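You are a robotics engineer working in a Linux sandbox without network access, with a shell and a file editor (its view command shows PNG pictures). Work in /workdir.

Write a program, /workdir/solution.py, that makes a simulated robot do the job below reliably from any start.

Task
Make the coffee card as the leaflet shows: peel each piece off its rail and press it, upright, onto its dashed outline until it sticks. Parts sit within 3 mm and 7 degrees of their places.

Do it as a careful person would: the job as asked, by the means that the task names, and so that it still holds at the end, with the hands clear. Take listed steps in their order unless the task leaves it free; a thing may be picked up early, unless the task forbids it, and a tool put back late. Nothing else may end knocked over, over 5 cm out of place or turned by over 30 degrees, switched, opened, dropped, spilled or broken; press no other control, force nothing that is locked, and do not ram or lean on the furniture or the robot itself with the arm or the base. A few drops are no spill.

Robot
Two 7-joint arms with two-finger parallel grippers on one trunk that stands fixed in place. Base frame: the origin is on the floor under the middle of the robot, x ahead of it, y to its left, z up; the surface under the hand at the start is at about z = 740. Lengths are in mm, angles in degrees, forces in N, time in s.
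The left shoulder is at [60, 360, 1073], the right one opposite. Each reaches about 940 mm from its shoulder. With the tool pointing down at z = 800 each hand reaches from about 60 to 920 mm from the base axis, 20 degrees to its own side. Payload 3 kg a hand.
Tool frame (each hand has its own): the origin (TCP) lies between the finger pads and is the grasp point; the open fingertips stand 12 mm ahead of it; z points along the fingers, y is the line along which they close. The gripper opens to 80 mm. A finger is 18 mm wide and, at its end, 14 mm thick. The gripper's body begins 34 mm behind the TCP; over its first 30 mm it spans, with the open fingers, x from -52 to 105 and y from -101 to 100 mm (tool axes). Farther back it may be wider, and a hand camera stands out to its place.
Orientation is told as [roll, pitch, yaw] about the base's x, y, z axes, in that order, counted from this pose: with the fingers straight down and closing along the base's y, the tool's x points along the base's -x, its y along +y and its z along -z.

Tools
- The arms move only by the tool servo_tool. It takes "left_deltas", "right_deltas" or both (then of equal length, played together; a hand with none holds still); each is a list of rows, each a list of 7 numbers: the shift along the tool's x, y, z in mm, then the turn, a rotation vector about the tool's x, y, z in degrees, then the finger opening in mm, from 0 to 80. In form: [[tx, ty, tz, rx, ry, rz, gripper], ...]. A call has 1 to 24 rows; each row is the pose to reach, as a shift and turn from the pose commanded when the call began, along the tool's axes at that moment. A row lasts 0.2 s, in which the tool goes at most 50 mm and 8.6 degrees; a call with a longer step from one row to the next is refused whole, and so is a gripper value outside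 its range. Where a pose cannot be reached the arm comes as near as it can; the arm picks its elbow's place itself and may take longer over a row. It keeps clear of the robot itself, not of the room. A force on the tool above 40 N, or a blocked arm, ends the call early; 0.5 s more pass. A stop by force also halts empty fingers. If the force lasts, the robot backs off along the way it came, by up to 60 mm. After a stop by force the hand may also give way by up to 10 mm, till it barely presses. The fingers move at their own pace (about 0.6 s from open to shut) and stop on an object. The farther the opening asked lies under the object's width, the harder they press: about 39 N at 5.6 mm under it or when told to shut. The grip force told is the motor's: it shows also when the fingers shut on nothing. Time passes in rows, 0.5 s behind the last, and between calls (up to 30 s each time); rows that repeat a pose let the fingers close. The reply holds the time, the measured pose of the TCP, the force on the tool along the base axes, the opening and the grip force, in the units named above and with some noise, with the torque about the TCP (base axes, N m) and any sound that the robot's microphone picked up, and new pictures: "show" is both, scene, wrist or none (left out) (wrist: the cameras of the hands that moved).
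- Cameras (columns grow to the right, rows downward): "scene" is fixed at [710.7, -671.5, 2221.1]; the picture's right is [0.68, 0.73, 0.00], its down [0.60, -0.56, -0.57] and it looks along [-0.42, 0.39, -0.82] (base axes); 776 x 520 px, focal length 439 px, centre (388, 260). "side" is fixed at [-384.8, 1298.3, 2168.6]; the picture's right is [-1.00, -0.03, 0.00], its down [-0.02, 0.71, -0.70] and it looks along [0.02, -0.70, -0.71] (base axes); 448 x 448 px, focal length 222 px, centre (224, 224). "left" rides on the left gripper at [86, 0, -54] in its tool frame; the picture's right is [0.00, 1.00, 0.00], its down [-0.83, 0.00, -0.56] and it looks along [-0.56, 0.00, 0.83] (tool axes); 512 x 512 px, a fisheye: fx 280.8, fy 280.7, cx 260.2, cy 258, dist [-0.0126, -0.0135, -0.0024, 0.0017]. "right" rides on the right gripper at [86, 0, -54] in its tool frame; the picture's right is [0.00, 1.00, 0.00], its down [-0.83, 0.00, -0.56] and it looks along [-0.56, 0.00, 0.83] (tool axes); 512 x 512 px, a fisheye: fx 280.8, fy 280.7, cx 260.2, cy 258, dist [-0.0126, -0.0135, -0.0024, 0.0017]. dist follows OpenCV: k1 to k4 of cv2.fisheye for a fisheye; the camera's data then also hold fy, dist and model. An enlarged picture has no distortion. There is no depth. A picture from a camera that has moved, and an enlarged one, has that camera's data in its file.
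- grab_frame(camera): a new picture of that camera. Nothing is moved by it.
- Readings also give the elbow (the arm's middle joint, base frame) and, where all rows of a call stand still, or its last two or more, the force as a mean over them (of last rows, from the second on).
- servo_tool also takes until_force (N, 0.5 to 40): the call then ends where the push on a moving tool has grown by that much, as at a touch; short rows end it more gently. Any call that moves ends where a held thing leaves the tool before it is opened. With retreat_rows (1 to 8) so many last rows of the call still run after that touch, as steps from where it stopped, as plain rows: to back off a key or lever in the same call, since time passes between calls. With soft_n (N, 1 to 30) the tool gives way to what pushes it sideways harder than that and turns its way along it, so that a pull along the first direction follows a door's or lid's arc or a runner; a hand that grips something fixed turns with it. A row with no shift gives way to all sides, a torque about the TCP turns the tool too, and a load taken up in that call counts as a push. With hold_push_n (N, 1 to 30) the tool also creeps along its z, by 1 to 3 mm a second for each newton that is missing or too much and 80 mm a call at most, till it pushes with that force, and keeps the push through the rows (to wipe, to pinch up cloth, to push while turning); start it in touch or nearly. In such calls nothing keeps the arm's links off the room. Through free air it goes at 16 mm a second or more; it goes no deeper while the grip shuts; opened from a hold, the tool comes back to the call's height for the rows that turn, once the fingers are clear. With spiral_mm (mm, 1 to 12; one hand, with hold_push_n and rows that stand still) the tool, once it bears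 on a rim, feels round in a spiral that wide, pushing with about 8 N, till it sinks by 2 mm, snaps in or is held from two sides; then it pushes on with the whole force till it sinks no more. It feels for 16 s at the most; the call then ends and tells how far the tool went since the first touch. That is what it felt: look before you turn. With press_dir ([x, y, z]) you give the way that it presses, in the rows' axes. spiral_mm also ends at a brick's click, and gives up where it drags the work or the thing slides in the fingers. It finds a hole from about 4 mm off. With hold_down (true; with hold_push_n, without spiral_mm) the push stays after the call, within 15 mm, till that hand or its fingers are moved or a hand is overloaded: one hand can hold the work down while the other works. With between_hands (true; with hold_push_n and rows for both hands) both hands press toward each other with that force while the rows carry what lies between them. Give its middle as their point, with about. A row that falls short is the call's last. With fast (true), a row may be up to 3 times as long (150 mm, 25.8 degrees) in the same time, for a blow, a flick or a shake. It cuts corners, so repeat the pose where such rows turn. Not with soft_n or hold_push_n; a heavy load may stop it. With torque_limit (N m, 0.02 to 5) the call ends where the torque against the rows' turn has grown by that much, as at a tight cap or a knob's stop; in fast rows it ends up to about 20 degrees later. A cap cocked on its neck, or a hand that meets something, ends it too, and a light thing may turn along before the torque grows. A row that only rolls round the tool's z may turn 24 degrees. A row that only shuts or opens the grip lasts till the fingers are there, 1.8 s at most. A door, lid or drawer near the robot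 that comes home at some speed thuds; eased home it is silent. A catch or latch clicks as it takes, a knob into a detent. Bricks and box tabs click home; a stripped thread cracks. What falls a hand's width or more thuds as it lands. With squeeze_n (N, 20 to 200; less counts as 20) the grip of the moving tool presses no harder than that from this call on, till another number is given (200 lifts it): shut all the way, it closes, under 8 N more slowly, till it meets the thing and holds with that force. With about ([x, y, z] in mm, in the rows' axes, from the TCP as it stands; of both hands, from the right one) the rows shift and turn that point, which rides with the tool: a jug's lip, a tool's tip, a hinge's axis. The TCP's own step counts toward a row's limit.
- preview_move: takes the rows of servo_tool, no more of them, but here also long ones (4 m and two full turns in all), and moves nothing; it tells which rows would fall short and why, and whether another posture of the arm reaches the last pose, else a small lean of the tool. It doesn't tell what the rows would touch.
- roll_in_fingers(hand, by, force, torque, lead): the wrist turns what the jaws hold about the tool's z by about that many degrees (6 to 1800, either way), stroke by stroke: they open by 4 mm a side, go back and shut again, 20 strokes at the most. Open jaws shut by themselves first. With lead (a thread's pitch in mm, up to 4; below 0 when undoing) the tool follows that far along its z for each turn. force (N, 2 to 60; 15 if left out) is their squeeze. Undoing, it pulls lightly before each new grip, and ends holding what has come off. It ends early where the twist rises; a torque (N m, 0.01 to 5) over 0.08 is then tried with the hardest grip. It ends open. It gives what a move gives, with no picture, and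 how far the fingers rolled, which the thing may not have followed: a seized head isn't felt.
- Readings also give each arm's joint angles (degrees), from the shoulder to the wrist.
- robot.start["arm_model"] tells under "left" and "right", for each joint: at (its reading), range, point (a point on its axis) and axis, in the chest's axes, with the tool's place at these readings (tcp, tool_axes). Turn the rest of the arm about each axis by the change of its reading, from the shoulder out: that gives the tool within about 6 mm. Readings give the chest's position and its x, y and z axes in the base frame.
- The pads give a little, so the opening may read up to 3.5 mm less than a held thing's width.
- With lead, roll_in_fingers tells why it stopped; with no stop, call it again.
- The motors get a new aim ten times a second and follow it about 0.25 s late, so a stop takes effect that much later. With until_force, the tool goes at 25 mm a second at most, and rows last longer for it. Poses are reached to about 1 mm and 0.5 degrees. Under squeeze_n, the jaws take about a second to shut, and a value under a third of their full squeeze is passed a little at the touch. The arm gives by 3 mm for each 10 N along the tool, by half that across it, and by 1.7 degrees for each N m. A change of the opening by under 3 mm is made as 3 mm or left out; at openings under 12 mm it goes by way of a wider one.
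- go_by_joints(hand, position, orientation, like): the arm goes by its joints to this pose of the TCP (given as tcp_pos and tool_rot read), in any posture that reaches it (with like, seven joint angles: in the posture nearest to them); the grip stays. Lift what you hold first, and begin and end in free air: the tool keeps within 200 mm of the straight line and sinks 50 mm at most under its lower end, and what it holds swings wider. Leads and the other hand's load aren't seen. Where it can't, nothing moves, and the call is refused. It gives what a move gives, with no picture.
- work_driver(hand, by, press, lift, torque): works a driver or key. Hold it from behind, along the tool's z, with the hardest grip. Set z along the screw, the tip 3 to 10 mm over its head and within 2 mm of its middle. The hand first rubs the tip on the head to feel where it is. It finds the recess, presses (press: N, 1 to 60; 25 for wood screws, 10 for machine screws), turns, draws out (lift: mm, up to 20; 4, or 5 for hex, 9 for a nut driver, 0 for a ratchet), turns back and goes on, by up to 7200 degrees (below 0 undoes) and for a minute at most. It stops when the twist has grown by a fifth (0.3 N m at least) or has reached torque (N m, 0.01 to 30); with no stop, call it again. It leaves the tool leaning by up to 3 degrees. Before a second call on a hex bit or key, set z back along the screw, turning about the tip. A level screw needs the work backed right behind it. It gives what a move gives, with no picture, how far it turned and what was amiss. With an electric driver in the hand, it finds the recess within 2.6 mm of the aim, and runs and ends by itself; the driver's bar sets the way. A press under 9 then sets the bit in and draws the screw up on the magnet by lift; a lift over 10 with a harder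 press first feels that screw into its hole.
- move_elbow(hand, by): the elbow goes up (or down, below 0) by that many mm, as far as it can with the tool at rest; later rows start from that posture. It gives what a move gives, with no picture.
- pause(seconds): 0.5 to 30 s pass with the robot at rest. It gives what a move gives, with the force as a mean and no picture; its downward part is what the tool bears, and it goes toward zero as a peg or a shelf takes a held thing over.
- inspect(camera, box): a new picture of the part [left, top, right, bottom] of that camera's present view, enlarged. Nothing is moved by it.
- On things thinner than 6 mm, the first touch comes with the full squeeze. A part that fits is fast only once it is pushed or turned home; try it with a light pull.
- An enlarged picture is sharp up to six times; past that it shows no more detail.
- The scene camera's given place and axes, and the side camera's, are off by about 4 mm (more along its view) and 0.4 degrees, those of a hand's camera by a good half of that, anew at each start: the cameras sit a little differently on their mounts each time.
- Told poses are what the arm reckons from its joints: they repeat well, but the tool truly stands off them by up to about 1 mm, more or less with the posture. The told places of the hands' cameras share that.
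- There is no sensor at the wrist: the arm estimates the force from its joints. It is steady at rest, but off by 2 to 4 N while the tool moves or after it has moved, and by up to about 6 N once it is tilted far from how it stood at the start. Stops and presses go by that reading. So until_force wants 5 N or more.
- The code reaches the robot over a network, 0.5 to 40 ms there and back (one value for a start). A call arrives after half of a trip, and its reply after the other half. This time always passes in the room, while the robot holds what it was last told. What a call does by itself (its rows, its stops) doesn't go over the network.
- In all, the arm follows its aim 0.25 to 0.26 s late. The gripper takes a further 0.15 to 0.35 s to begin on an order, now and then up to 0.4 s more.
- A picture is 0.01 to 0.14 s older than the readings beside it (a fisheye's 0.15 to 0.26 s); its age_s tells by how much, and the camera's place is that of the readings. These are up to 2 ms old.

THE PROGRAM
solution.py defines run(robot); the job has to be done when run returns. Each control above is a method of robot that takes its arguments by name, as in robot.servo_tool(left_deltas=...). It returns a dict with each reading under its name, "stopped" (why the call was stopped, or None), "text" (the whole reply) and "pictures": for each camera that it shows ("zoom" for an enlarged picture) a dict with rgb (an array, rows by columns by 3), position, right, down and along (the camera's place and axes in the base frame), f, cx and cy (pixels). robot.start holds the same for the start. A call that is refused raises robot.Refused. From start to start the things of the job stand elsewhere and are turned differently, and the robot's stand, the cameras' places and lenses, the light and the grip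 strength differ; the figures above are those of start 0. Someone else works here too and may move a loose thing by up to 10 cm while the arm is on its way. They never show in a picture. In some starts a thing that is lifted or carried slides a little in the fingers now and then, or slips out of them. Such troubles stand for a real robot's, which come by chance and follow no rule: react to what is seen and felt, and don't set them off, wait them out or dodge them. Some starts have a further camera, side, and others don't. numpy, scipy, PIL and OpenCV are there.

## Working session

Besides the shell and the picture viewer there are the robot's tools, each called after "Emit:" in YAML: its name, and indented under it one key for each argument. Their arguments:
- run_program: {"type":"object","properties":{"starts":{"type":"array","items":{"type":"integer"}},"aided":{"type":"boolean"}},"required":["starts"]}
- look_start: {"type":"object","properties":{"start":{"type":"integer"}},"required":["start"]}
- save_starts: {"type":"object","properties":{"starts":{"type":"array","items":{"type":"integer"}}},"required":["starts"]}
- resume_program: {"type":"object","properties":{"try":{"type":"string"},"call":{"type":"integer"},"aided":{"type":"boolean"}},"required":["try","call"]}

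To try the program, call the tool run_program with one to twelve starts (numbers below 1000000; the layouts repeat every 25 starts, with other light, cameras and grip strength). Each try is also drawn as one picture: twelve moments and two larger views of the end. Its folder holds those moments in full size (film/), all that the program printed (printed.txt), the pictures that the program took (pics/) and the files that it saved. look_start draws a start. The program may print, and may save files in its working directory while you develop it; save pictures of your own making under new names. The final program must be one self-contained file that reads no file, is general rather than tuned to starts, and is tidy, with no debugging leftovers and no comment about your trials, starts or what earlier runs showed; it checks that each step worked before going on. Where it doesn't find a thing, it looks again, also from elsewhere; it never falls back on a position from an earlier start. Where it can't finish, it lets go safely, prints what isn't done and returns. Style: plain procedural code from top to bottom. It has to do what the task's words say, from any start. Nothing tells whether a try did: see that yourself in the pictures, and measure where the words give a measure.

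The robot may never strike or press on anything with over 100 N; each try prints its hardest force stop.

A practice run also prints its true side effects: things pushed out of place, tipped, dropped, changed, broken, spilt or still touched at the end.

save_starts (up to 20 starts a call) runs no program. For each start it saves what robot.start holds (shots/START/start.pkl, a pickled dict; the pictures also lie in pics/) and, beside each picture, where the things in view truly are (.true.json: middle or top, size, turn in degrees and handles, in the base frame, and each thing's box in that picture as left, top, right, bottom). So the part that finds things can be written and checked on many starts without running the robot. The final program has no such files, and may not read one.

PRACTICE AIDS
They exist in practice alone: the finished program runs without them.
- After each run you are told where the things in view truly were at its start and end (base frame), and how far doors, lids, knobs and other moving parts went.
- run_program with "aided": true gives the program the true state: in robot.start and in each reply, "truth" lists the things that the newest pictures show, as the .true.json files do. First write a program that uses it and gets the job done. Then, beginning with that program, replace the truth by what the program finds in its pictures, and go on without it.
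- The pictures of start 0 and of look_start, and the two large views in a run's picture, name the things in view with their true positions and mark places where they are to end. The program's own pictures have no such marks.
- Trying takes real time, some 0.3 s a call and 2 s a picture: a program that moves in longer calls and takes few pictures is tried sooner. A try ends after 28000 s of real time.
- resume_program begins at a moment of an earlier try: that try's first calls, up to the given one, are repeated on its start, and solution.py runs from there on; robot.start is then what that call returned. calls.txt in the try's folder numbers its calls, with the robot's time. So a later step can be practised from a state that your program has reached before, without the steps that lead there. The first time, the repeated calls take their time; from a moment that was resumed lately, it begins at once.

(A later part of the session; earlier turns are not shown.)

```bash
cd /workdir; ls; cat build.sh; wc -l src/*.py; cat src/head.py src/job.py
```

```text
body.py
build.sh
dabs.py
dev.py
errs.py
grips.py
lib.py
main.py
mont.py
my
pf.py
pics
pp.py
pq.py
replay.py
rp.py
runs
shapes_dev.py
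shots
slips.py
solution.py
src
src_019
src_062
src_066
src_073
start0
t10.py
t11.py
t12.py
t13.py
t14.py
t15.py
t16.py
t17.py
t18.py
t19.py
t2.py
t20.py
t21.py
t22.py
t23.py
t24.py
t25.py
t26.py
t27.py
t28.py
t3.py
t30.py
t31.py
t4.py
t40.py
t41.py
t5.py
t6.py
t7.py
t8.py
t9.py
t_pad.py
tr.sh
cd /workdir
python3 - "$@" <<'PY'
import sys
parts=['head','shapes','geo','match','things','arms','job']
s='\n\n\n'.join(open(f'src/{p}.py').read().strip('\n') for p in parts)+'\n'
open('main.py','w').write(s)
for x in sys.argv[1:]: s+=open(f'src/{x}.py').read()
open('solution.py','w').write(s)
PY
python3 -c "import solution"
   167 src/arms.py
    31 src/blowtail.py
    94 src/bondtail.py
    96 src/devtail.py
    19 src/droptail.py
     6 src/exp1.py
    36 src/exp2.py
    13 src/exp3.py
     8 src/exp4.py
   156 src/exptail.py
    70 src/geo.py
     9 src/head.py
   382 src/job.py
    24 src/lifttail.py
   132 src/loop.py
   118 src/match.py
   298 src/rig.py
    19 src/setup.py
   105 src/shapes.py
   148 src/things.py
  1931 total
"""Makes the coffee card: peels every piece off its rail and presses it onto its dashed outline."""
from types import SimpleNamespace

import cv2
import numpy as np
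from scipy.ndimage import map_coordinates
from scipy.optimize import minimize
from scipy.spatial.transform import Rotation

# ---------------------------------------------------------------- the job

def overlook(job, hand):
    """Brings the hand's camera high over the board, trying from several places. False if the board isn't seen."""
    for elsewhere in ([0, 0], [0, 200], [0, -200], [-100, 0]):
        middle = job.board[:2] + elsewhere
        for _ in range(2):
            travel(job, hand, np.array([min(middle[0], 750) - 20, middle[1], job.mat + 310, 0]), 0.0)
            board, whole = find_board(take_picture(job, hand), job.mat)
            if board is None:
                break
            if whole and np.linalg.norm(board[:2] - middle) < 70:
                job.board = board
                return True
            middle = board[:2]
    return False


def survey(job, hand, aside=0.0):
    """Looks over the whole board for the card and for every piece that isn't stuck on yet. False without the card."""
    if not overlook(job, hand):
        return False
    if aside:
        travel(job, hand, hand_pose(job, hand) + [0, aside * SIDES[hand], 0, 0], 0.0)
    pictures = [take_picture(job, hand, corners(compose(job.board, np.r_[BOARD * [u, v], 0, 0]), BOARD / [5.6, 3.6]))
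                for u in (0, -1 / 3, 1 / 3) for v in (-1 / 4, 1 / 4)]
    for reach, swing, least in ((40, 3, SURE_FIT), (110, 15, GOOD_FIT)):
        score, card = fit(pictures, job.card, raised(job.board, 1), reach, swing, depth=6, count=2)[0]
        if score > least:
            job.card_pose = brought_to(pictures[0], card, job.mat + 1)
            names = {piece.name for piece in job.pieces if not piece.stuck}
            job.loose = {name: find_loose(job, pictures, name) for name in names}
            return True
    return False


def find_loose(job, pictures, name):
    """The poses of the loose pieces of one kind: upright as on their rails or, failing that, turned any way."""
    same = [piece for piece in job.pieces if piece.name == name]
    taken = [pose_on_card(job, piece) for piece in same if piece.stuck]
    piece, poses = same[-1], []
    guess = raised(job.board, RAIL_HEIGHT + piece.kind.thickness)
    for swing, depth, least in ((3, 2.5, SURE_FIT), (20, 8, SURE_FIT), (piece.kind.swing, 8, GOOD_FIT)):
        if len(taken + poses) < len(same):
            for pose in find(pictures, piece, guess, BOARD / 2, swing, depth, len(same) + 6, least):
                pose = brought_to(pictures[0], pose, guess[2])
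                if all(np.linalg.norm((pose - other)[:2]) > 12 for other in taken + poses):
                    poses.append(pose)
    return poses[:len(same) - len(taken)]


def choose(job, piece, failed):
    """Which loose piece to take for this outline, and by which grip, hand and lean. None if there is none.

    One astray on the card comes first, then a grip with room for the fingers; grips that have failed give way.
    """
    place, ways = pose_on_card(job, piece), []
    for index, pose in enumerate(job.loose.get(piece.name, ())):
        for grip in grips_on(piece):
            rank = not over_card(job, pose), hemmed_in(job, piece, pose, grip)
            misses = [other.hand for other in failed[1:] if other and other.name == grip.name]
            for cost, hand, lean in ways_to_reach(job, [compose(pose, grip.grasp), compose(place, grip.grasp)]):
                cost += grip.cost + np.linalg.norm((pose - place)[:2]) / 10
                ways.append(((*rank, len(misses), misses.count(hand), cost),
                             SimpleNamespace(**vars(grip), index=index, hand=hand, lean=lean)))
    return min(ways, key=lambda way: way[0])[1] if ways else None


def holding(job, grip):
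    gap, force = job.reading[grip.hand + "_finger_gap"], job.reading[grip.hand + "_grip_force"]
    return abs(gap - grip.width + 0.5) < 2.5 and force > 5


def hover(job, pose, grip):
    """Brings the open fingers over a piece, ready to take it."""
    job.opening[grip.hand] = grip.width + 6
    return travel(job, grip.hand, at_height(compose(pose, grip.grasp), job.mat + RAIL_HEIGHT + HOVER), grip.lean)


def pick_up(job, piece, pose, grip):
    """Pinches the piece by its edges and peels it off. Gives its pose relative to the hand, or None."""
    hand, lean, thickness = grip.hand, grip.lean, piece.kind.thickness
    picture = take_picture(job, hand, corners(pose, piece.kind.half + 15))
    pose = find_lying(picture, piece, at_height(pose, job.mat + 5 + thickness))
    if pose is None:
        return None
    level = not piece.slope.any()
    on_rail = level and pose[2] - thickness - job.mat > RAIL_HEIGHT / 2 and not over_card(job, pose)
    if level:
        pose = brought_to(picture, pose, job.mat + (RAIL_HEIGHT if on_rail else 3) + thickness)

    # A leaning piece is taken downhill, clear of what it leans on. For one that lies half on a stuck piece the hand
    # rolls, so that the upper fingertip doesn't drag that one.
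    uphill = turned(piece.slope, -grip.grasp[3])[0]
    grasp = compose(grip.grasp, np.array([np.clip(-uphill / 3, -7, 7), 0, 0, 0]))
    floors = finger_floors(job, compose(pose, grasp), grip.width)
    job.roll[hand] = np.degrees(1.5 * (floors[0] - floors[1]) / (grip.width + 14))

    # The fingertips feel for what the piece lies on; where they straddle its rail, they find the mat.
    move(job, hand, raised(compose(pose, grasp), 10), step=12.0, rest=0)
    move_to_height(job, hand, pose[2] + 2 + sag(lean), step=5.0, rest=0, until_force=8)
    if not touch_down(job, hand, job.mat - 6):
        return None
    touch = hand_pose(job, hand)[2]
    if on_rail and touch - sag(lean) > job.mat + RAIL_HEIGHT / 2:
        bottom = touch - sag(lean, RAIL_WIDTH)
    else:
        bottom = touch - sag(lean) + RAIL_HEIGHT * on_rail
    if on_rail and abs(bottom - RAIL_HEIGHT - job.mat) < 1.8:
        job.mat = job.mat_felt[hand] = bottom - RAIL_HEIGHT
    if level:
        pose = brought_to(picture, pose, bottom + thickness)

    move(job, hand, at_height(compose(pose, grasp), max(bottom - 0.5, touch + 0.2)), step=4.0, rest=0)
    set_fingers(job, hand, grip.width + 2)
    set_fingers(job, hand, grip.width - 2)
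    while 1.5 < job.reading[hand + "_grip_force"] < GRIP_FORCE and job.opening[hand] > grip.width - 7:
        set_fingers(job, hand, job.opening[hand] - 3)
    held = relative(hand_pose(job, hand), pose)
    if not holding(job, grip):
        return None
    move_to_height(job, hand, bottom + 4, step=1.5, rest=0)
    move_to_height(job, hand, job.mat + RAIL_HEIGHT + HOVER, step=8.0, rest=0)
    return held if holding(job, grip) else None


def picture_of_outline(job, hand, piece, pose):
    """A picture of the piece at that pose and of the parent around its outline."""
    limit = piece.parent.kind.half + 8
    around = (piece.slot[:2] + np.array(rectangle(*piece.kind.half + 45))).clip(-limit, limit)
    return take_picture(job, hand, np.vstack([on_face(pose_on_card(job, piece.parent), around),
                                              corners(pose, piece.kind.half + 6)]))


def find_parent(job, picture, piece, leave_out=None):
    """Finds what the piece goes on, and with it where the card lies now. False if it isn't seen."""
    guess = pose_on_card(job, piece.parent)
    parent = track(picture, piece.parent, guess, 3, GOOD_FIT, leave_out)
    if parent is not None:
        job.card_pose = compose(parent, relative(guess, job.card_pose))
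    return parent is not None


def find_held(job, picture, piece, hand, held):
    """The piece's pose relative to the hand, as it may have slid. Marks what the piece hides in the picture."""
    tips = hand_pose(job, hand)
    pose = track(picture, piece, compose(tips, held), 12, FAIR_FIT)
    held = held if pose is None else relative(tips, pose)
    picture["blind"].append((raised(compose(tips, held), -1.5), -piece.kind.half - 3, piece.kind.half + 3))
    return held


def release_pose(job, piece, held, hand):
    """Where the hand has the piece right over its outline, with neither it nor the fingertips quite touching."""
    pose = compose(pose_on_card(job, piece), inverse(held))
    floor = finger_floors(job, pose, job.reading[hand + "_finger_gap"] + 1).max()
    droop = -tipped(piece.kind.outline, piece.slope)[:, 2].min()
    return at_height(pose, max(pose[2] + droop, floor + sag(job.lean[hand])) + 0.6)


def line_up(job, piece, held, grip):
    """Carries the piece low to its outline and looks at both; for a card that has moved it looks from higher up.

    Gives the piece's pose relative to the hand, or None if it slipped out or was put back for want of the outline.
    """
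    hand, origin = grip.hand, hand_pose(job, grip.hand)
    for height in (HOVER, HOVER + 15, 5 * HOVER, HOVER):
        above = raised(release_pose(job, piece, held, hand), height)
        if piece.parent is job.card:
            # A panel hides much of the card; from over the card's middle, both of its long edges show.
            above[:2] += job.card_pose[:2] - pose_on_card(job, piece)[:2]
        travel(job, hand, above, grip.lean, step=25.0)
        if not holding(job, grip):
            return None
        if height < 2 * HOVER:
            picture = picture_of_outline(job, hand, piece, compose(hand_pose(job, hand), held))
            held = find_held(job, picture, piece, hand, held)
            if find_parent(job, picture, piece):
                return held
        else:
            picture = take_picture(job, hand)
            find_held(job, picture, piece, hand, held)
            score, card = fit([picture], job.card, pose_on_card(job, job.card), 120, 15, count=5)[0]
            job.card_pose = card if score > GOOD_FIT else job.card_pose
    travel(job, hand, origin, grip.lean, step=25.0)
    touch_down(job, hand, job.mat + RAIL_HEIGHT / 2)
    return None


def lay_down(job, piece, held, grip):
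    """Lowers the piece, makes sure that it hasn't slid in the fingers, and sets it on its outline."""
    hand = grip.hand
    move(job, hand, raised(release_pose(job, piece, held, hand), 14), step=8.0, rest=0)
    for _ in range(3):
        move(job, hand, raised(release_pose(job, piece, held, hand), 3.5), step=4.0, rest=2)
        if not holding(job, grip):
            return False
        picture = take_picture(job, hand, corners(compose(hand_pose(job, hand), held), piece.kind.half + 12))
        now = find_held(job, picture, piece, hand, held)
        if close_to(now, held, 1.2, 3):
            break
        held = now
    move(job, hand, release_pose(job, piece, held, hand), step=1.2, rest=0, until_force=5.5)
    return True


def transfer(job, piece, pose, grip):
    """Takes the piece from where it lies to its outline. The fingers end open and clear, whatever happens."""
    held = pick_up(job, piece, pose, grip)
    job.roll[grip.hand] = 0.0
    if held is not None:
        held = line_up(job, piece, held, grip)
    laid = held is not None and lay_down(job, piece, held, grip)
    set_fingers(job, grip.hand, grip.width + 6)
    move_to_height(job, grip.hand, job.mat + RAIL_HEIGHT + HOVER, step=8.0, rest=2)
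    piece.slope = np.zeros(2)
    return laid


def slide(job, piece, pose, grip):
    """Drags a panel that lies hemmed in on the card toward its outline, by the face of the end that is farther off."""
    hand, ends = grip.hand, [np.array([u, 0, 0, grip.grasp[3]]) for u in (-55, 55)]
    spot, goal = max(((compose(pose, end), compose(pose_on_card(job, piece), end)) for end in ends),
                     key=lambda way: np.linalg.norm(way[1][:2] - way[0][:2]))
    set_fingers(job, hand, 0.0)
    move(job, hand, raised(spot, 6), step=12.0, rest=1)
    touched = touch_down(job, hand, spot[2] - 6)
    if touched:
        height = hand_pose(job, hand)[2] - 3.5
        move_to_height(job, hand, height)
        move(job, hand, at_height(goal, height), step=0.8, rest=2)
        move_to_height(job, hand, height + 9, step=2.0, rest=0)
    job.opening[hand] = grip.width + 6
    move(job, hand, at_height(compose(pose, grip.grasp), job.mat + RAIL_HEIGHT + HOVER), step=12.0, rest=2)
    return touched


def check_place(job, piece, hand):
    """Measures how the piece lies on its parent, from a second place if need be. False if either isn't seen."""
    piece.offset = None
    for _ in range(2):
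        picture = picture_of_outline(job, hand, piece, pose_on_card(job, piece))
        if find_parent(job, picture, piece, leave_out=piece):
            for pose in find([picture], piece, pose_on_card(job, piece), 10, 15):
                piece.offset = relative(pose_on_card(job, piece.parent), pose)
                return True
        job.opening[hand] = 80.0
        move(job, hand, compose(hand_pose(job, hand), np.array([0, 0, 15, 0])), step=10.0, rest=3)
    return False


def well_placed(piece, attempt):
    """Whether it lies well within its tolerance, a long piece the straighter; later attempts are allowed more of it."""
    angle = min(100 / piece.kind.half[0], 4) + attempt / 4
    return close_to(piece.offset, piece.slot, min(1.9 + attempt / 5, 2.7), min(angle, 6))


def dab(job, hand, spot, depths, force=FIRM_FORCE):
    """Dabs one spot to these depths until it bears that force. Gives its height then, or None."""
    move(job, hand, raised(spot, 10), step=20.0, rest=0)
    move(job, hand, raised(spot, DAB_LIFT), step=4.0, rest=3)
    idle, height = job.reading[hand + "_ft_force"][2], None

    # A yielding arm slides outward under load; aiming a little inward keeps the fingertips on the spot.
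    inward = job.shoulder[hand][:2] - spot[:2]
    inward *= 0.29 / np.linalg.norm(inward)
    for depth in depths:
        row = np.r_[job.aim[hand][1].T @ [*max(depth, 0) * inward, -DAB_LIFT - depth], 0, 0, 0]
        play(job, hand, [row] * 4)
        if job.reading[hand + "_ft_force"][2] - idle > force:
            height = hand_pose(job, hand)[2]
        play(job, hand, [-row] * 2)
        if height is not None:
            break
    move_to_height(job, hand, spot[2] + 10, step=5.0, rest=0)
    return height


def press(job, piece, grip):
    """Presses the piece on with the low edge of the shut fingertips, a long one at three spots. True if it was felt.

    Glue takes best under a light touch and a firm one may shear it, so light dabs come first and last.
    """
    hand, yaw, pose, pressed = grip.hand, grip.grasp[3], pose_on_card(job, piece), True
    set_fingers(job, hand, 0.0)
    for u in (-45, 45, 0) if piece.kind.half[0] > 60 else (0,):
        spot = compose(pose, np.r_[turned([TIP_WIDTH / 2, 0], yaw) + [u, 0], 0, yaw])
        ways = [way for way in ways_to_reach(job, [spot]) if way[1] == hand and way[2] > 0]
        job.lean[hand] = min(ways, default=[15])[-1]
        spot = raised(spot, sag(job.lean[hand]))
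        height = dab(job, hand, spot, RISING_DABS)
        pressed = pressed and height is not None and height > spot[2] - 1.8
    if pressed:
        dab(job, hand, at_height(spot, height), FADING_DABS)
    job.opening[hand] = min(2 * piece.kind.half.max() + 10, 80.0)
    move(job, hand, compose(pose, np.array([0, 0, HOVER, yaw])), step=20.0, rest=3)
    return pressed


def add_piece(job, piece):
    """Gets one piece onto its outline and sticks it on; where a step fails, looks over the board and tries anew."""
    lies_off, failed = False, []
    for attempt in range(ATTEMPTS):
        grip, seen = choose(job, piece, failed), False
        if grip:
            pose = job.loose[piece.name].pop(grip.index)
            there = not lies_off and len(failed) % 2 == 1 and close_to(pose, pose_on_card(job, piece), 8, 10)
            bring = slide if lies_off and piece.parent is job.card and hemmed_in(job, piece, pose, grip) else transfer
            seen = (hover(job, pose, grip) and (there or bring(job, piece, pose, grip))
                    and check_place(job, piece, grip.hand))
        lies_off = seen and not well_placed(piece, attempt)
        if lies_off:
            job.loose[piece.name].append(pose_on_card(job, piece))
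        elif seen and press(job, piece, grip) and check_place(job, piece, grip.hand):
            piece.stuck = True
            return True
        else:
            survey(job, grip.hand if grip else "left", aside=60.0 * (len(failed) % 3))
            failed.append(grip)
        piece.offset = None
    return False


def firm_up(job, piece, hand):
    """Dabs a bare spot of a piece once more, as pressing others onto it can work it loose. True if it was felt."""
    job.opening[hand], offset = 80.0, piece.offset
    if not (travel(job, hand, raised(pose_on_card(job, piece), HOVER), 10.0) and check_place(job, piece, hand)):
        piece.offset = offset
        return False
    u, v = BARE_SPOTS[piece.name]
    spot = compose(pose_on_card(job, piece), np.array([u + TIP_WIDTH / 2, v, sag(job.lean[hand]), 0]))
    set_fingers(job, hand, 0.0)
    height = dab(job, hand, spot, RISING_DABS, LIGHT_FORCE)
    if height is None or abs(height - spot[2]) > 1.8:
        return False
    dab(job, hand, at_height(spot, height), FADING_DABS)
    return True


def make_card(job):
    """Sticks on the pieces in the leaflet's order and firms them up, as far as it gets."""
    if not (survey(job, "left") or survey(job, "right")):
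        print("The card wasn't found.")
        return
    for piece in job.pieces:
        if not add_piece(job, piece):
            return
    for piece in reversed(job.pieces):
        if piece.children and not (firm_up(job, piece, "left") or survey(job, "left") and firm_up(job, piece, "left")):
            print(f"Not done: the {piece.name} didn't get its last press.")


def run(robot):
    start = robot.start
    card = new_piece("card")
    pieces = []
    for name, onto, u, v in LEAFLET:
        pieces.append(new_piece(name, next(piece for piece in [card, *pieces] if piece.name == onto), (u, v)))
    shoulder = {hand: np.array(start["chest position"])
                + np.array(start["arm_model"][hand]["point"][0]) @ np.array(start["chest axes"]) for hand in SIDES}
    between_hands = (np.array(start["left_tcp_pos"]) + start["right_tcp_pos"]) / 2
    job = SimpleNamespace(robot=robot, reading=start, shoulder=shoulder, card=card, pieces=pieces, card_pose=None,
                          loose={}, mat=TABLE_TOP + BOARD_HEIGHT, board=between_hands + [150, 0, 0], parked=set(),
                          opening=dict.fromkeys(SIDES, 80.0), lean=dict.fromkeys(SIDES, 0.0),
                          roll=dict.fromkeys(SIDES, 0.0), mount={}, mount_error={})
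    job.aim = {hand: tool(job, hand) for hand in SIDES}
    job.mat_felt = dict.fromkeys(SIDES, job.mat)
    try:
        for hand in SIDES:
            if not calibrate(job, hand):
                park(job, hand)
                calibrate(job, hand)
        make_card(job)
    except robot.Refused as refusal:
        print("The robot refused a move:", refusal)
    for hand in SIDES:
        park(job, hand)
    for piece in pieces:
        if not piece.stuck:
            print(f"Not done: the {piece.name} isn't stuck on the {piece.parent.name}.")
        elif not close_to(piece.offset, piece.slot, 3, 7):
            print(f"Not done: the {piece.name} sticks off its outline.")
```

```bash
cd /workdir; cat src/arms.py
```

```text
# ---------------------------------------------------------------- the arms
# A hand's pose is the point between its fingertips and its yaw. Lean tips the hand away from its camera;
# roll lifts one fingertip above the other.

def tool_axes(angles):
    return Rotation.from_euler("xyz", angles, degrees=True).as_matrix() @ POINTING_DOWN


def tool(job, hand):
    return np.array(job.reading[hand + "_tcp_pos"], float), tool_axes(job.reading[hand + "_tool_rot"])


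def tips_of(position, axes):
    return np.r_[position + TIP * axes[:, 2], np.degrees(np.arctan2(-axes[0, 1], axes[1, 1]))]


def hand_pose(job, hand):
    return tips_of(*tool(job, hand))


def raised(pose, by):
    return pose + [0, 0, by, 0]


def at_height(pose, height):
    return raised(pose, height - pose[2])


def sag(lean, width=TIP_WIDTH):
    """How far the middle of a leaning fingertip stays above a support of that width."""
    return width / 2 * np.sin(np.radians(lean))


def play(job, hand, rows, **options):
    """Runs rows of six numbers; False if the call was stopped."""
    rows = [[*map(float, row), float(job.opening[hand])] for row in rows]
    job.reading = job.robot.servo_tool(**{hand + "_deltas": rows}, **options)
    return not job.reading["stopped"]


def move(job, hand, pose, step=40.0, rest=1, **options):
    """Goes straight to a pose and stays there for some rows; False if it was stopped or fell short."""
    position, axes = job.aim[hand]
    goal = tool_axes([job.roll[hand], -job.lean[hand], pose[3]])
    way = pose[:3] - TIP * goal[:, 2] - position
    turn = Rotation.from_matrix(axes.T @ goal).as_rotvec(degrees=True)
    count = min(int(max(np.linalg.norm(way) / step, np.linalg.norm(turn) / 8)) + 1, 24 - rest)
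    rows = [np.r_[axes.T @ way, turn] * min(k / count, 1) for k in range(1, count + rest + 1)]
    through = play(job, hand, rows, **options)

    # Rows count from the pose last commanded: keep track of it, and let the readings draw out what drifts.
    gone = tool(job, hand)[0] - position
    part = 1.0 if through else np.clip(gone @ way / (way @ way + 1e-9), 0, 1)
    miss = gone - part * way
    if np.linalg.norm(miss[:2]) > 5 + abs(miss[2]) / 3:
        job.aim[hand] = tool(job, hand)
        return False
    job.aim[hand] = (position + part * way + 0.25 * miss * (np.linalg.norm(miss) < 2.5),
                     axes @ Rotation.from_rotvec(part * turn, degrees=True).as_matrix())
    return through


def move_to_height(job, hand, height, **options):
    """Goes straight up or down."""
    return move(job, hand, at_height(tips_of(*job.aim[hand]), height), **options)


def touch_down(job, hand, height):
    """Goes down gently to that height or until something is touched; True if it touched."""
    return not move_to_height(job, hand, height, step=1.2, rest=0, until_force=5.5)


def set_fingers(job, hand, opening):
    job.opening[hand] = min(opening, 80.0)
    play(job, hand, np.zeros((2, 6)))


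def lift_clear(job, hand):
    """Rises straight up to where the fingertips pass over everything on the board."""
    if hand_pose(job, hand)[2] < job.mat + HOVER - 5:
        move_to_height(job, hand, job.mat + HOVER + 5, step=10.0)


def park(job, hand):
    if hand not in job.parked:
        lift_clear(job, hand)
        job.lean[hand] = 0.0
        move(job, hand, np.array([*job.shoulder[hand][:2] + [400, 120 * SIDES[hand]], job.mat + 250, 0]))
        job.parked.add(hand)


def travel(job, hand, pose, lean, step=40.0):
    """Takes a hand to a pose above the board, with the other hand out of the way."""
    for other in SIDES.keys() - {hand}:
        park(job, other)
    job.parked.discard(hand)
    lift_clear(job, hand)
    job.lean[hand], job.mat = lean, job.mat_felt[hand]
    for _ in range(3):
        if move(job, hand, pose, step, rest=3) and np.linalg.norm((hand_pose(job, hand) - pose)[:3]) < 2:
            return True
        job.aim[hand] = tool(job, hand)
        if job.reading["stopped"]:
            break
    return False


def ways_to_reach(job, poses):
    """The ways for one hand to take all these poses, as (cost, hand, lean)."""
    for hand, side in SIDES.items():
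        twist = max(abs(wrapped(pose[3] + 45 * side)) for pose in poses)
        for lean in (0, 5, 10, 15):
            back = WRIST * np.sin(np.radians(lean))
            spare = REACH - max(np.linalg.norm(pose[:2] - turned([back, 0], pose[3]) - job.shoulder[hand][:2])
                                for pose in poses)
            if spare > 0:
                yield lean + max(twist - 60, 0) / 3 + max(12 - spare, 0) - spare / 100, hand, lean


# ---------------------------------------------------------------- the hand cameras

def pad_model(eye):
    parts = []
    for outline in (PAD, PAD * [1, -1, 1]):
        for start, end in zip(outline[:-1], outline[1:]):
            along = np.diff(seen_at(eye, np.array([start, end]), 0.0), axis=0)[0]
            count = int(2 * np.linalg.norm(along))
            parts.append(np.c_[np.linspace(start, end, count, endpoint=False),
                               np.tile([*turned(along, 90), 1, 0], (count, 1))])
    return np.vstack(parts)


def calibrate(job, hand):
    """Works out where the hand's camera truly sits, from where it sees the pads of the open fingers."""
    picture = job.robot.grab_frame(camera=hand)["pictures"][hand]
    position, axes = tool(job, hand)
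    mount = dict(picture, position=axes.T @ (picture["position"] - position),
                 **{axis: axes.T @ picture[axis] for axis in CAMERA_AXES})
    level = dict(mount, **{key: POINTING_DOWN @ mount[key] for key in ("position", *CAMERA_AXES)})
    score, pads = match([level], lambda pose, eye: pad_model(eye), np.zeros(4), 10, 0, 10)[0]
    job.mount[hand], job.mount_error[hand] = mount, POINTING_DOWN @ pads[:3]
    return score > GOOD_FIT


def take_picture(job, hand, points=None):
    """A picture from the hand's camera, enlarged around the points if there are any."""
    position, axes = tool(job, hand)
    error = axes @ job.mount_error[hand]
    if points is None:
        picture = job.robot.grab_frame(camera=hand)["pictures"][hand]
    else:
        mount = job.mount[hand]
        pixels = project(dict(mount, position=position + axes @ mount["position"] - error,
                              **{axis: axes @ mount[axis] for axis in CAMERA_AXES}), points)
        size = min(mount["rgb"].shape[:2])
        low, high = pixels.min(0).clip(0, size), pixels.max(0).clip(0, size)
        half = max((high - low).max() / 2, size / 12)
        middle = ((low + high) / 2).clip(half, size - half)
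        box = [int(edge) for edge in (*middle - half, *middle + half)]
        picture = job.robot.inspect(camera=hand, box=box)["pictures"]["zoom"]
    tips, gap = hand_pose(job, hand), job.reading[hand + "_finger_gap"] / 2 + 2
    blind = [(tips, (-13, gap), (1e4, 1e4)), (tips, (-13, -1e4), (1e4, -gap)), (tips, (100, -1e4), (1e4, 1e4))]
    return dict(picture, position=picture["position"] - error, blind=blind)


def corners(pose, half):
    return on_face(pose, rectangle(*half))
```

```bash
cd /workdir; cat src/shapes.py src/geo.py src/match.py
```

```text
# ---------------------------------------------------------------- the pieces, in mm, anticlockwise

def ellipse(u, v, a, b):
    return [(u + a * np.cos(t), v + b * np.sin(t)) for t in np.linspace(0, 2 * np.pi, 49)]


def rectangle(a, b):
    return [(-a, -b), (a, -b), (a, b), (-a, b), (-a, -b)]


def mirrored(half):
    return half + [(-u, v) for u, v in half[::-1]]


CUP = [(-13, -14), (10.4, -14), (12, -13.6), (13.1, -12.4), (13.5, -10.6), (13.1, -8.2), (13.6, -6), (15.3, -3.3),
       (16.2, 1.1), (16, 4), (15.1, 6.3), (14.1, 7.5), (11.5, 9.4), (9.7, 12), (6.8, 13.2), (1.9, 13.9), (-3.8, 14),
       (-9, 13.5), (-13, 12.3), (-14.2, 10.5), (-11.9, -2.7), (-12.2, -5.5), (-13.6, -7.4), (-15.6, -8.9),
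       (-16.2, -11.3), (-15.2, -13.2), (-13, -14)]
HANDLE = [(6.6, -5.7), (8.5, -5.9), (10.5, -5.2), (12.3, -3.2), (13.5, -0.8), (13.9, 1.8), (13.2, 4.7), (11.9, 6.1),
          (10.4, 6.5), (8.6, 6)]
SAUCER = [(-13.8, -9.3), (-14.8, -11), (-13.8, -12.5), (11.1, -12.5), (12.1, -11), (11.1, -9.3), (-13.8, -9.3)]
CUP_PRINT = [(line, inset, 1, 1) for line, inset in (
    (ellipse(-1.75, 10.5, 11.05, 2.25), 0), ([(-12.7, 10.3), (-9.3, -9.3)], 0), ([(5.8, -9.3), (9.2, 10.3)], 0),
    (SAUCER, 0), (HANDLE, -1.1), (HANDLE, 1.1))]
STEAM = [(-2.5, -14.8), (2.5, -14.9), (3.9, -14.3), (5.7, -12.7), (7.2, -10.7), (7.8, -8.6), (7.6, -6.6), (6.1, -3.2),
         (5.6, -0.8), (5.8, 1.4), (6.9, 4.2), (6.9, 5.8), (6.3, 6.9), (3.4, 9.6), (2.6, 10.9), (1.6, 13.6), (0, 14.8),
         (-1.6, 14.8), (-3.3, 13.6), (-6, 8.3), (-7.3, 5), (-7.7, 1.1), (-7, -1.5), (-4.9, -5.6), (-4.4, -7),
         (-4.2, -9.2), (-4.7, -12.2), (-4.1, -13.8), (-2.5, -14.8)]
STEAM_PRINT = [(line, inset, 1, 1) for inset in (-0.87, 0.87) for line in (
    [(-0.8, 12), (-3.5, 7), (-4.7, 4), (-5, 1.5), (-4.2, -1), (-1.5, -5), (-0.4, -7.3), (-0.3, -9), (-1.8, -12)],
    [(4.2, 5), (2.4, 3.3), (1.3, 1), (1.2, -0.8), (2, -2.8), (4.2, -5.8), (4.9, -8), (4.4, -10), (2.2, -12)])]
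HEART = mirrored([(0, -6.1), (0.5, -5.9), (1.6, -4.2), (5, -1), (6.2, 0.6), (6.7, 2.4), (6.4, 3.8), (5.5, 5), (4, 6),
                  (2.5, 6.1), (1.1, 5.6), (0, 4.7)])
BANNER = mirrored([(0, -8), (30, -8), (26, 0), (30, 8), (0, 8)])


def kind(outline, thickness, tint=None, plain=(), yaws=((0, 0), (90, 100)), marks=(), ink=1, symmetric=False):
    """tint: log of red and blue over green, found at the plain spots; yaws: turns to grip it at, each with a cost."""
    outline = np.array(outline, float)
    return SimpleNamespace(outline=outline, half=np.abs(outline).max(0), thickness=thickness, tint=tint,
                           plain=np.array(plain, float), yaws=yaws, marks=marks, ink=ink,
                           swing=90 if symmetric else 180)


def cup_kind(tint):
    return kind(CUP, 3, tint, [(-8, -6), (4, -6), (-9, 6), (6, 6), (-2, 6.5)], marks=CUP_PRINT)


def panel_kind(tint):
    return kind(rectangle(84, 28), 2, tint, [(u, v) for u in range(-80, 81, 10) for v in (-25, 24)], [(0, 0)])


KINDS = {
    "card": kind(rectangle(89, 63.5), 1, ink=-1),
    "white panel": panel_kind((0.05, -0.06)),
    "tan panel": panel_kind((0.17, -0.27)),
    "yellow cup": cup_kind((0.25, -1.22)),
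    "teal cup": cup_kind((-0.86, -0.11)),
    "red cup": cup_kind((1.1, -0.12)),
    "banner": kind(BANNER, 3, (0.45, 0.04), [(u, v) for u in (-20, 0, 20) for v in (-5.5, 5.5)], symmetric=True),
    "oval": kind(ellipse(0, 0, 25, 13), 3, (0.44, -0.28), ellipse(0, 0, 21, 10), symmetric=True),
    "steam": kind(STEAM, 3, (0.08, -0.13), [(0, 7), (1, 9), (-1.5, 3), (-1.5, -1), (2, -7)],
                  [(90, 0), (0, 100)], STEAM_PRINT),
    "heart": kind(HEART, 3, (0.1, -0.07), [(0, 0), (-3, 2.5), (3, 2.5)], [(0, 0), (90, 4), (45, 100), (135, 100)]),
}

# The leaflet's order: each piece, what it goes on, and the middle of its dashed outline there.
LEAFLET = [
    ("white panel", "card", 0, -30.5), ("tan panel", "card", 0, 30.5),
    ("yellow cup", "white panel", 64.7, 5.5), ("teal cup", "white panel", 27.8, 5.5),
    ("red cup", "white panel", -65.1, 5.5),
    ("banner", "tan panel", -19.7, 11.5), ("oval", "white panel", -18.4, 5.5),
    ("steam", "tan panel", -66.6, -8.6), ("steam", "tan panel", 26.6, -8.6), ("steam", "tan panel", 63.6, -8.6),
    ("heart", "red cup", -1.8, -0.5), ("heart", "teal cup", -1.8, -0.5), ("heart", "yellow cup", -1.8, -0.5),
]
# Where a fingertip still fits on the pieces that carry others.
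BARE_SPOTS = {"red cup": (10, 0), "teal cup": (10, 0), "yellow cup": (10, 0), "tan panel": (-25, -14),
              "white panel": (-5, -25)}
DASH_INSET = 0.8
TABLE_TOP = 740.0
BOARD = np.array([640.0, 280.0])
BOARD_HEIGHT = 11.0
RAIL_HEIGHT = 8.0
RAIL_WIDTH = 7.0

# The robot. PAD is the outline of an open finger's pad as its camera sees it: ahead, sideways and above the TCP.
PAD = np.array([(7.6, 47.9, 5.6), (-9.6, 47.9, 5.6), (-9.7, 49.2, 5.6), (-7.1, 50.3, -11.4), (-6.4, 39.9, -11.9),
                (-2.5, 40.3, -12.9), (0.6, 41.5, -12.9), (2.5, 40.3, -12.9), (5.9, 40.5, -12.9), (9.4, 40.6, -10.4),
                (9.7, 40.6, -6.9), (7.1, 41, -2.9), (9.9, 40.6, -2.4), (7.2, 39.5, 5.6), (7.6, 47.9, 5.6)])
SIDES = {"left": 1, "right": -1}
POINTING_DOWN = np.diag([-1.0, 1.0, -1.0])
CAMERA_AXES = ("right", "down", "along")
TIP = 12.4
TIP_WIDTH = 17.0
REACH = 803.0
WRIST = 170.0

ATTEMPTS = 16
HOVER = 25.0
GRIP_FORCE = 12.0
LIGHT_FORCE, FIRM_FORCE = 4.0, 9.0
DAB_LIFT = 2.2
RISING_DABS = (-0.4, 0.0, 0.4, 0.8, 1.2, 1.6, 2.0, 2.5, 3.2, 4.4, 6.0, 7.5, 9.0, 10.5)
FADING_DABS = (1.6, 1.2, 0.8, 0.4, 0.0)
FAIR_FIT, GOOD_FIT, SURE_FIT = 0.28, 0.45, 0.68
# ---------------------------------------------------------------- geometry
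# A pose is [x, y, z, turn] of a level face; u runs to its right and v to its top.

def turned(points, degrees):
    c, s = np.cos(np.radians(degrees)), np.sin(np.radians(degrees))
    return np.asarray(points, float) @ np.array([[c, s], [-s, c]])


def wrapped(degrees):
    return (degrees + 180.0) % 360.0 - 180.0


def on_face(pose, points):
    """Points (u, v) or (u, v, height) of a face, in the frame that its pose is given in."""
    points = np.asarray(points, float)
    heights = points[..., 2:].sum(-1, keepdims=True)
    return np.concatenate([turned(points[..., :2], pose[3]), heights], -1) + pose[:3]


def tipped(points, slope):
    """Points of a face that rises by these angles toward u and toward v."""
    points = on_face(np.zeros(4), points)
    return Rotation.from_rotvec([slope[1], -slope[0], 0], degrees=True).apply(points)


def compose(pose, offset):
    return np.r_[on_face(pose, offset[:3]), wrapped(pose[3] + offset[3])]


def relative(pose, other):
    return np.r_[turned(other[:2] - pose[:2], -pose[3]), other[2] - pose[2], wrapped(other[3] - pose[3])]


def inverse(offset):
    return relative(offset, np.zeros(4))


def close_to(pose, other, distance, angle):
    return np.linalg.norm((pose - other)[:2]) < distance and abs(wrapped(pose[3] - other[3])) < angle


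def sampled(line, inset=0.0):
    """Points half a millimetre apart along a polyline, and the normals to its right."""
    line = np.asarray(line, float).reshape(-1, 2)
    run = np.r_[0, np.cumsum(np.hypot(*np.diff(line, axis=0).T))]
    def at(s):
        return np.c_[np.interp(s, run, line[:, 0]), np.interp(s, run, line[:, 1])]
    s = np.arange(0.25, run[-1], 0.5)
    normals = turned(at(s + 0.4) - at(s - 0.4), -90)
    normals /= np.linalg.norm(normals, axis=1, keepdims=True)
    return at(s) - inset * normals, normals


def project(picture, points):
    rays = np.asarray(points, float) - picture["position"]
    x, y, z = (rays @ np.asarray(picture[axis]) for axis in ("right", "down", "along"))
    if picture.get("model") == "fisheye":
        radius = np.maximum(np.hypot(x, y), 1e-9)
        angle = np.arctan2(radius, z)
        gain = angle * np.polyval([*picture["dist"][::-1], 1.0], angle ** 2) / radius
    else:
        gain = 1.0 / np.maximum(z, 1e-6)
    return np.stack([picture["cx"] + picture["f"] * x * gain,
                     picture["cy"] + picture.get("fy", picture["f"]) * y * gain], -1)


def seen_at(eye, points, height):
    """Where the sight lines from the eye through the points cross a level plane."""
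    rays = points - eye
    return eye[:2] + rays[..., :2] * ((height - eye[2]) / rays[..., 2:])
# ---------------------------------------------------------------- matching edges and dashed lines
# A model is a set of points (u, v, height), each with its normal and two weights: for an edge between
# two colours, and for a drawn line (1 if dark, -1 if light).

def in_sight(picture, points):
    """False for points that the fingers, or the piece in them, hide."""
    clear = np.ones(points.shape[:-1], bool)
    for pose, low, high in picture.get("blind", ()):
        spot = turned(seen_at(picture["position"], points, pose[2]) - pose[:2], -pose[3])
        clear &= ((spot < low) | (spot > high)).any(-1)
    return clear


def colours_at(pictures, points):
    """The colours of a grid of points, each from the first picture that shows it, and which are shown."""
    colours = np.zeros(points.shape, np.float32)
    shown = np.zeros(points.shape[:-1], bool)
    for picture in pictures:
        pixels = project(picture, points).astype(np.float32)
        fresh = ((pixels > 1) & (pixels < np.array(picture["rgb"].shape[1::-1]) - 2)).all(-1)
        fresh &= in_sight(picture, points) & ~shown
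        smooth = cv2.GaussianBlur(picture["rgb"].astype(np.float32), (0, 0), 0.6)
        colours[fresh] = cv2.remap(smooth, pixels, None, cv2.INTER_CUBIC)[fresh].clip(0)
        shown |= fresh
    return colours, shown


def top_view(pictures, pose, half, scale):
    """The pictures laid out flat on a face, at scale pixels a millimetre and half pixels to each side."""
    u, v = np.meshgrid(*(np.arange(-h, h + 1) / scale for h in half))
    return colours_at(pictures, on_face(pose, np.stack([u, v], -1)))


def edge_field(view, covered, scale):
    """Edges and dark lines as doubled-angle vectors, the contrast around them, and where both hold."""
    width = max(0.3 * scale, 0.7)
    smooth = cv2.GaussianBlur(np.log(view + 30), (0, 0), width)
    du, dv = (cv2.Sobel(smooth, cv2.CV_32F, *order) * (scale / 8) for order in ((1, 0), (0, 1)))
    uu, uv, vv = (cv2.Sobel(smooth.sum(2), cv2.CV_32F, *order) * (scale ** 2 / 20)
                  for order in ((2, 0), (1, 1), (0, 2)))
    slope = np.sqrt((du * du + dv * dv).sum(2)) + 1e-6
    field = np.dstack([(du * du - dv * dv).sum(2) / slope, (2 * du * dv).sum(2) / slope, uu - vv, 2 * uv])
    known = cv2.erode(covered.astype(np.uint8), np.ones((3, 3), np.uint8), iterations=int(3 * width) + 2)
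    field *= known[..., None]
    energy = cv2.GaussianBlur((field ** 2).sum(2), (0, 0), 1.5 * width)
    grain = 2 * np.median(energy[known > 0]) if known.any() else 0.0
    return field, np.sqrt(energy + np.float32(grain + 1e-4))[..., None], known[..., None].astype(np.float32)


def values_at(image, pixels):
    return np.stack([map_coordinates(image[..., i], pixels.T[::-1], order=1) for i in range(image.shape[2])], -1)


def spread(limit, step):
    """Evenly spaced values such that all between -limit and limit lie within half a step of one."""
    count = max(int(np.ceil(2 * limit / step)), 1)
    return (np.arange(count) - (count - 1) / 2) * 2 * limit / count


def match(pictures, model_at, guess, reach, swing, depth, count=1):
    """Fits model_at(pose, eye) to pictures from one eye, within reach (mm), swing (degrees) and depth (mm) of the guess.

    Gives the best few fits as (score, pose); a score near 1 means that all visible edges agree.
    """
    eye = np.asarray(pictures[0]["position"])

    def laid(model, offset):
        points = on_face(compose(guess, offset), model[:, :3])
        spots = turned(seen_at(eye, points, guess[2]) - guess[:2], -guess[3])
        angle = 2 * (np.arctan2(model[:, 4], model[:, 3]) + np.radians(offset[3]))
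        direction = np.c_[np.cos(angle), np.sin(angle)]
        return spots, np.c_[direction * model[:, 5:6], direction * model[:, 6:]]

    def placed(u, v, rise, turn):
        """The offset from the guess of a model that is seen at (u, v) and lies rise higher on that sight line."""
        to_eye = relative(guess, np.r_[eye, 0])[:3] - [u, v, 0]
        return np.r_[np.array([u, v, 0]) + to_eye / to_eye[2] * np.clip(rise, -1.4 * depth, 1.4 * depth), turn]

    def agreement(field, model, values):
        spots, wanted = laid(model, placed(*values))
        return (values_at(field, spots * scale + half) * wanted).sum(1)

    model = model_at(guess, eye)
    size = np.abs(model[:, :2]).max()
    rise_step, turn_step = 1.4 * (eye[2] - guess[2]) / size, min(5.0, np.degrees(1.4 / size))
    trials = [(rise, turn) for rise in spread(depth, rise_step) for turn in spread(swing, turn_step)]
    layouts = [laid(model, placed(0, 0, *trial)) for trial in trials]
    span = np.ceil(2 * np.max([np.abs(spots).max(0) for spots, _ in layouts], 0)).astype(int) + 4
    slack = np.ceil(2 * np.broadcast_to(reach, 2)).astype(int)
    fine = int(np.clip(450 // (span + slack).max(), 1, 4))
    scale, half = 2 * fine, (span + slack) * fine
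    field, contrast, known = edge_field(*top_view(pictures, guess, half, scale), scale)
    level, sharp = field / contrast, field / np.sqrt(contrast)
    rough = np.ascontiguousarray(cv2.GaussianBlur(level, (0, 0), 0.3 * scale)[::fine, ::fine])

    best = np.full(2 * slack[::-1] + 1, -np.inf, np.float32)
    best_trial = np.zeros(best.shape, int)
    for index, (spots, wanted) in enumerate(layouts):
        template = np.zeros((*(2 * span[::-1] + 1), 4), np.float32)
        np.add.at(template, tuple((np.rint(2 * spots).astype(int) + span).T[::-1]), wanted)
        votes = cv2.matchTemplate(rough, template, cv2.TM_CCORR)
        best_trial[votes > best] = index
        best = np.maximum(best, votes)

    fits = []
    units = np.array([0.4, 0.4, min(rise_step, depth) / 3, turn_step / 3])
    options = dict(initial_simplex=np.eye(5)[:, 1:], xatol=0.05, fatol=0.1)
    for _ in range(count):
        row, column = np.unravel_index(best.argmax(), best.shape)
        values = np.array([(column - slack[0]) / 2, (row - slack[1]) / 2, *trials[best_trial[row, column]]])
        cv2.circle(best, (int(column), int(row)), int(min(20, slack.max() // 2)), -1e9, -1)
        model = model_at(compose(guess, placed(*values)), eye)
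        values += units * minimize(lambda k: -agreement(sharp, model, values + k * units).sum(), np.zeros(4),
                                   method="Nelder-Mead", options=options).x
        visible = values_at(known, laid(model, placed(*values))[0] * scale + half).sum()
        score = np.minimum(agreement(level, model, values), 1).sum() / max(visible, min(0.6 * len(model), 250))
        fits.append((score, compose(guess, placed(*values))))
    return sorted(fits, key=lambda fit: -fit[0])
```

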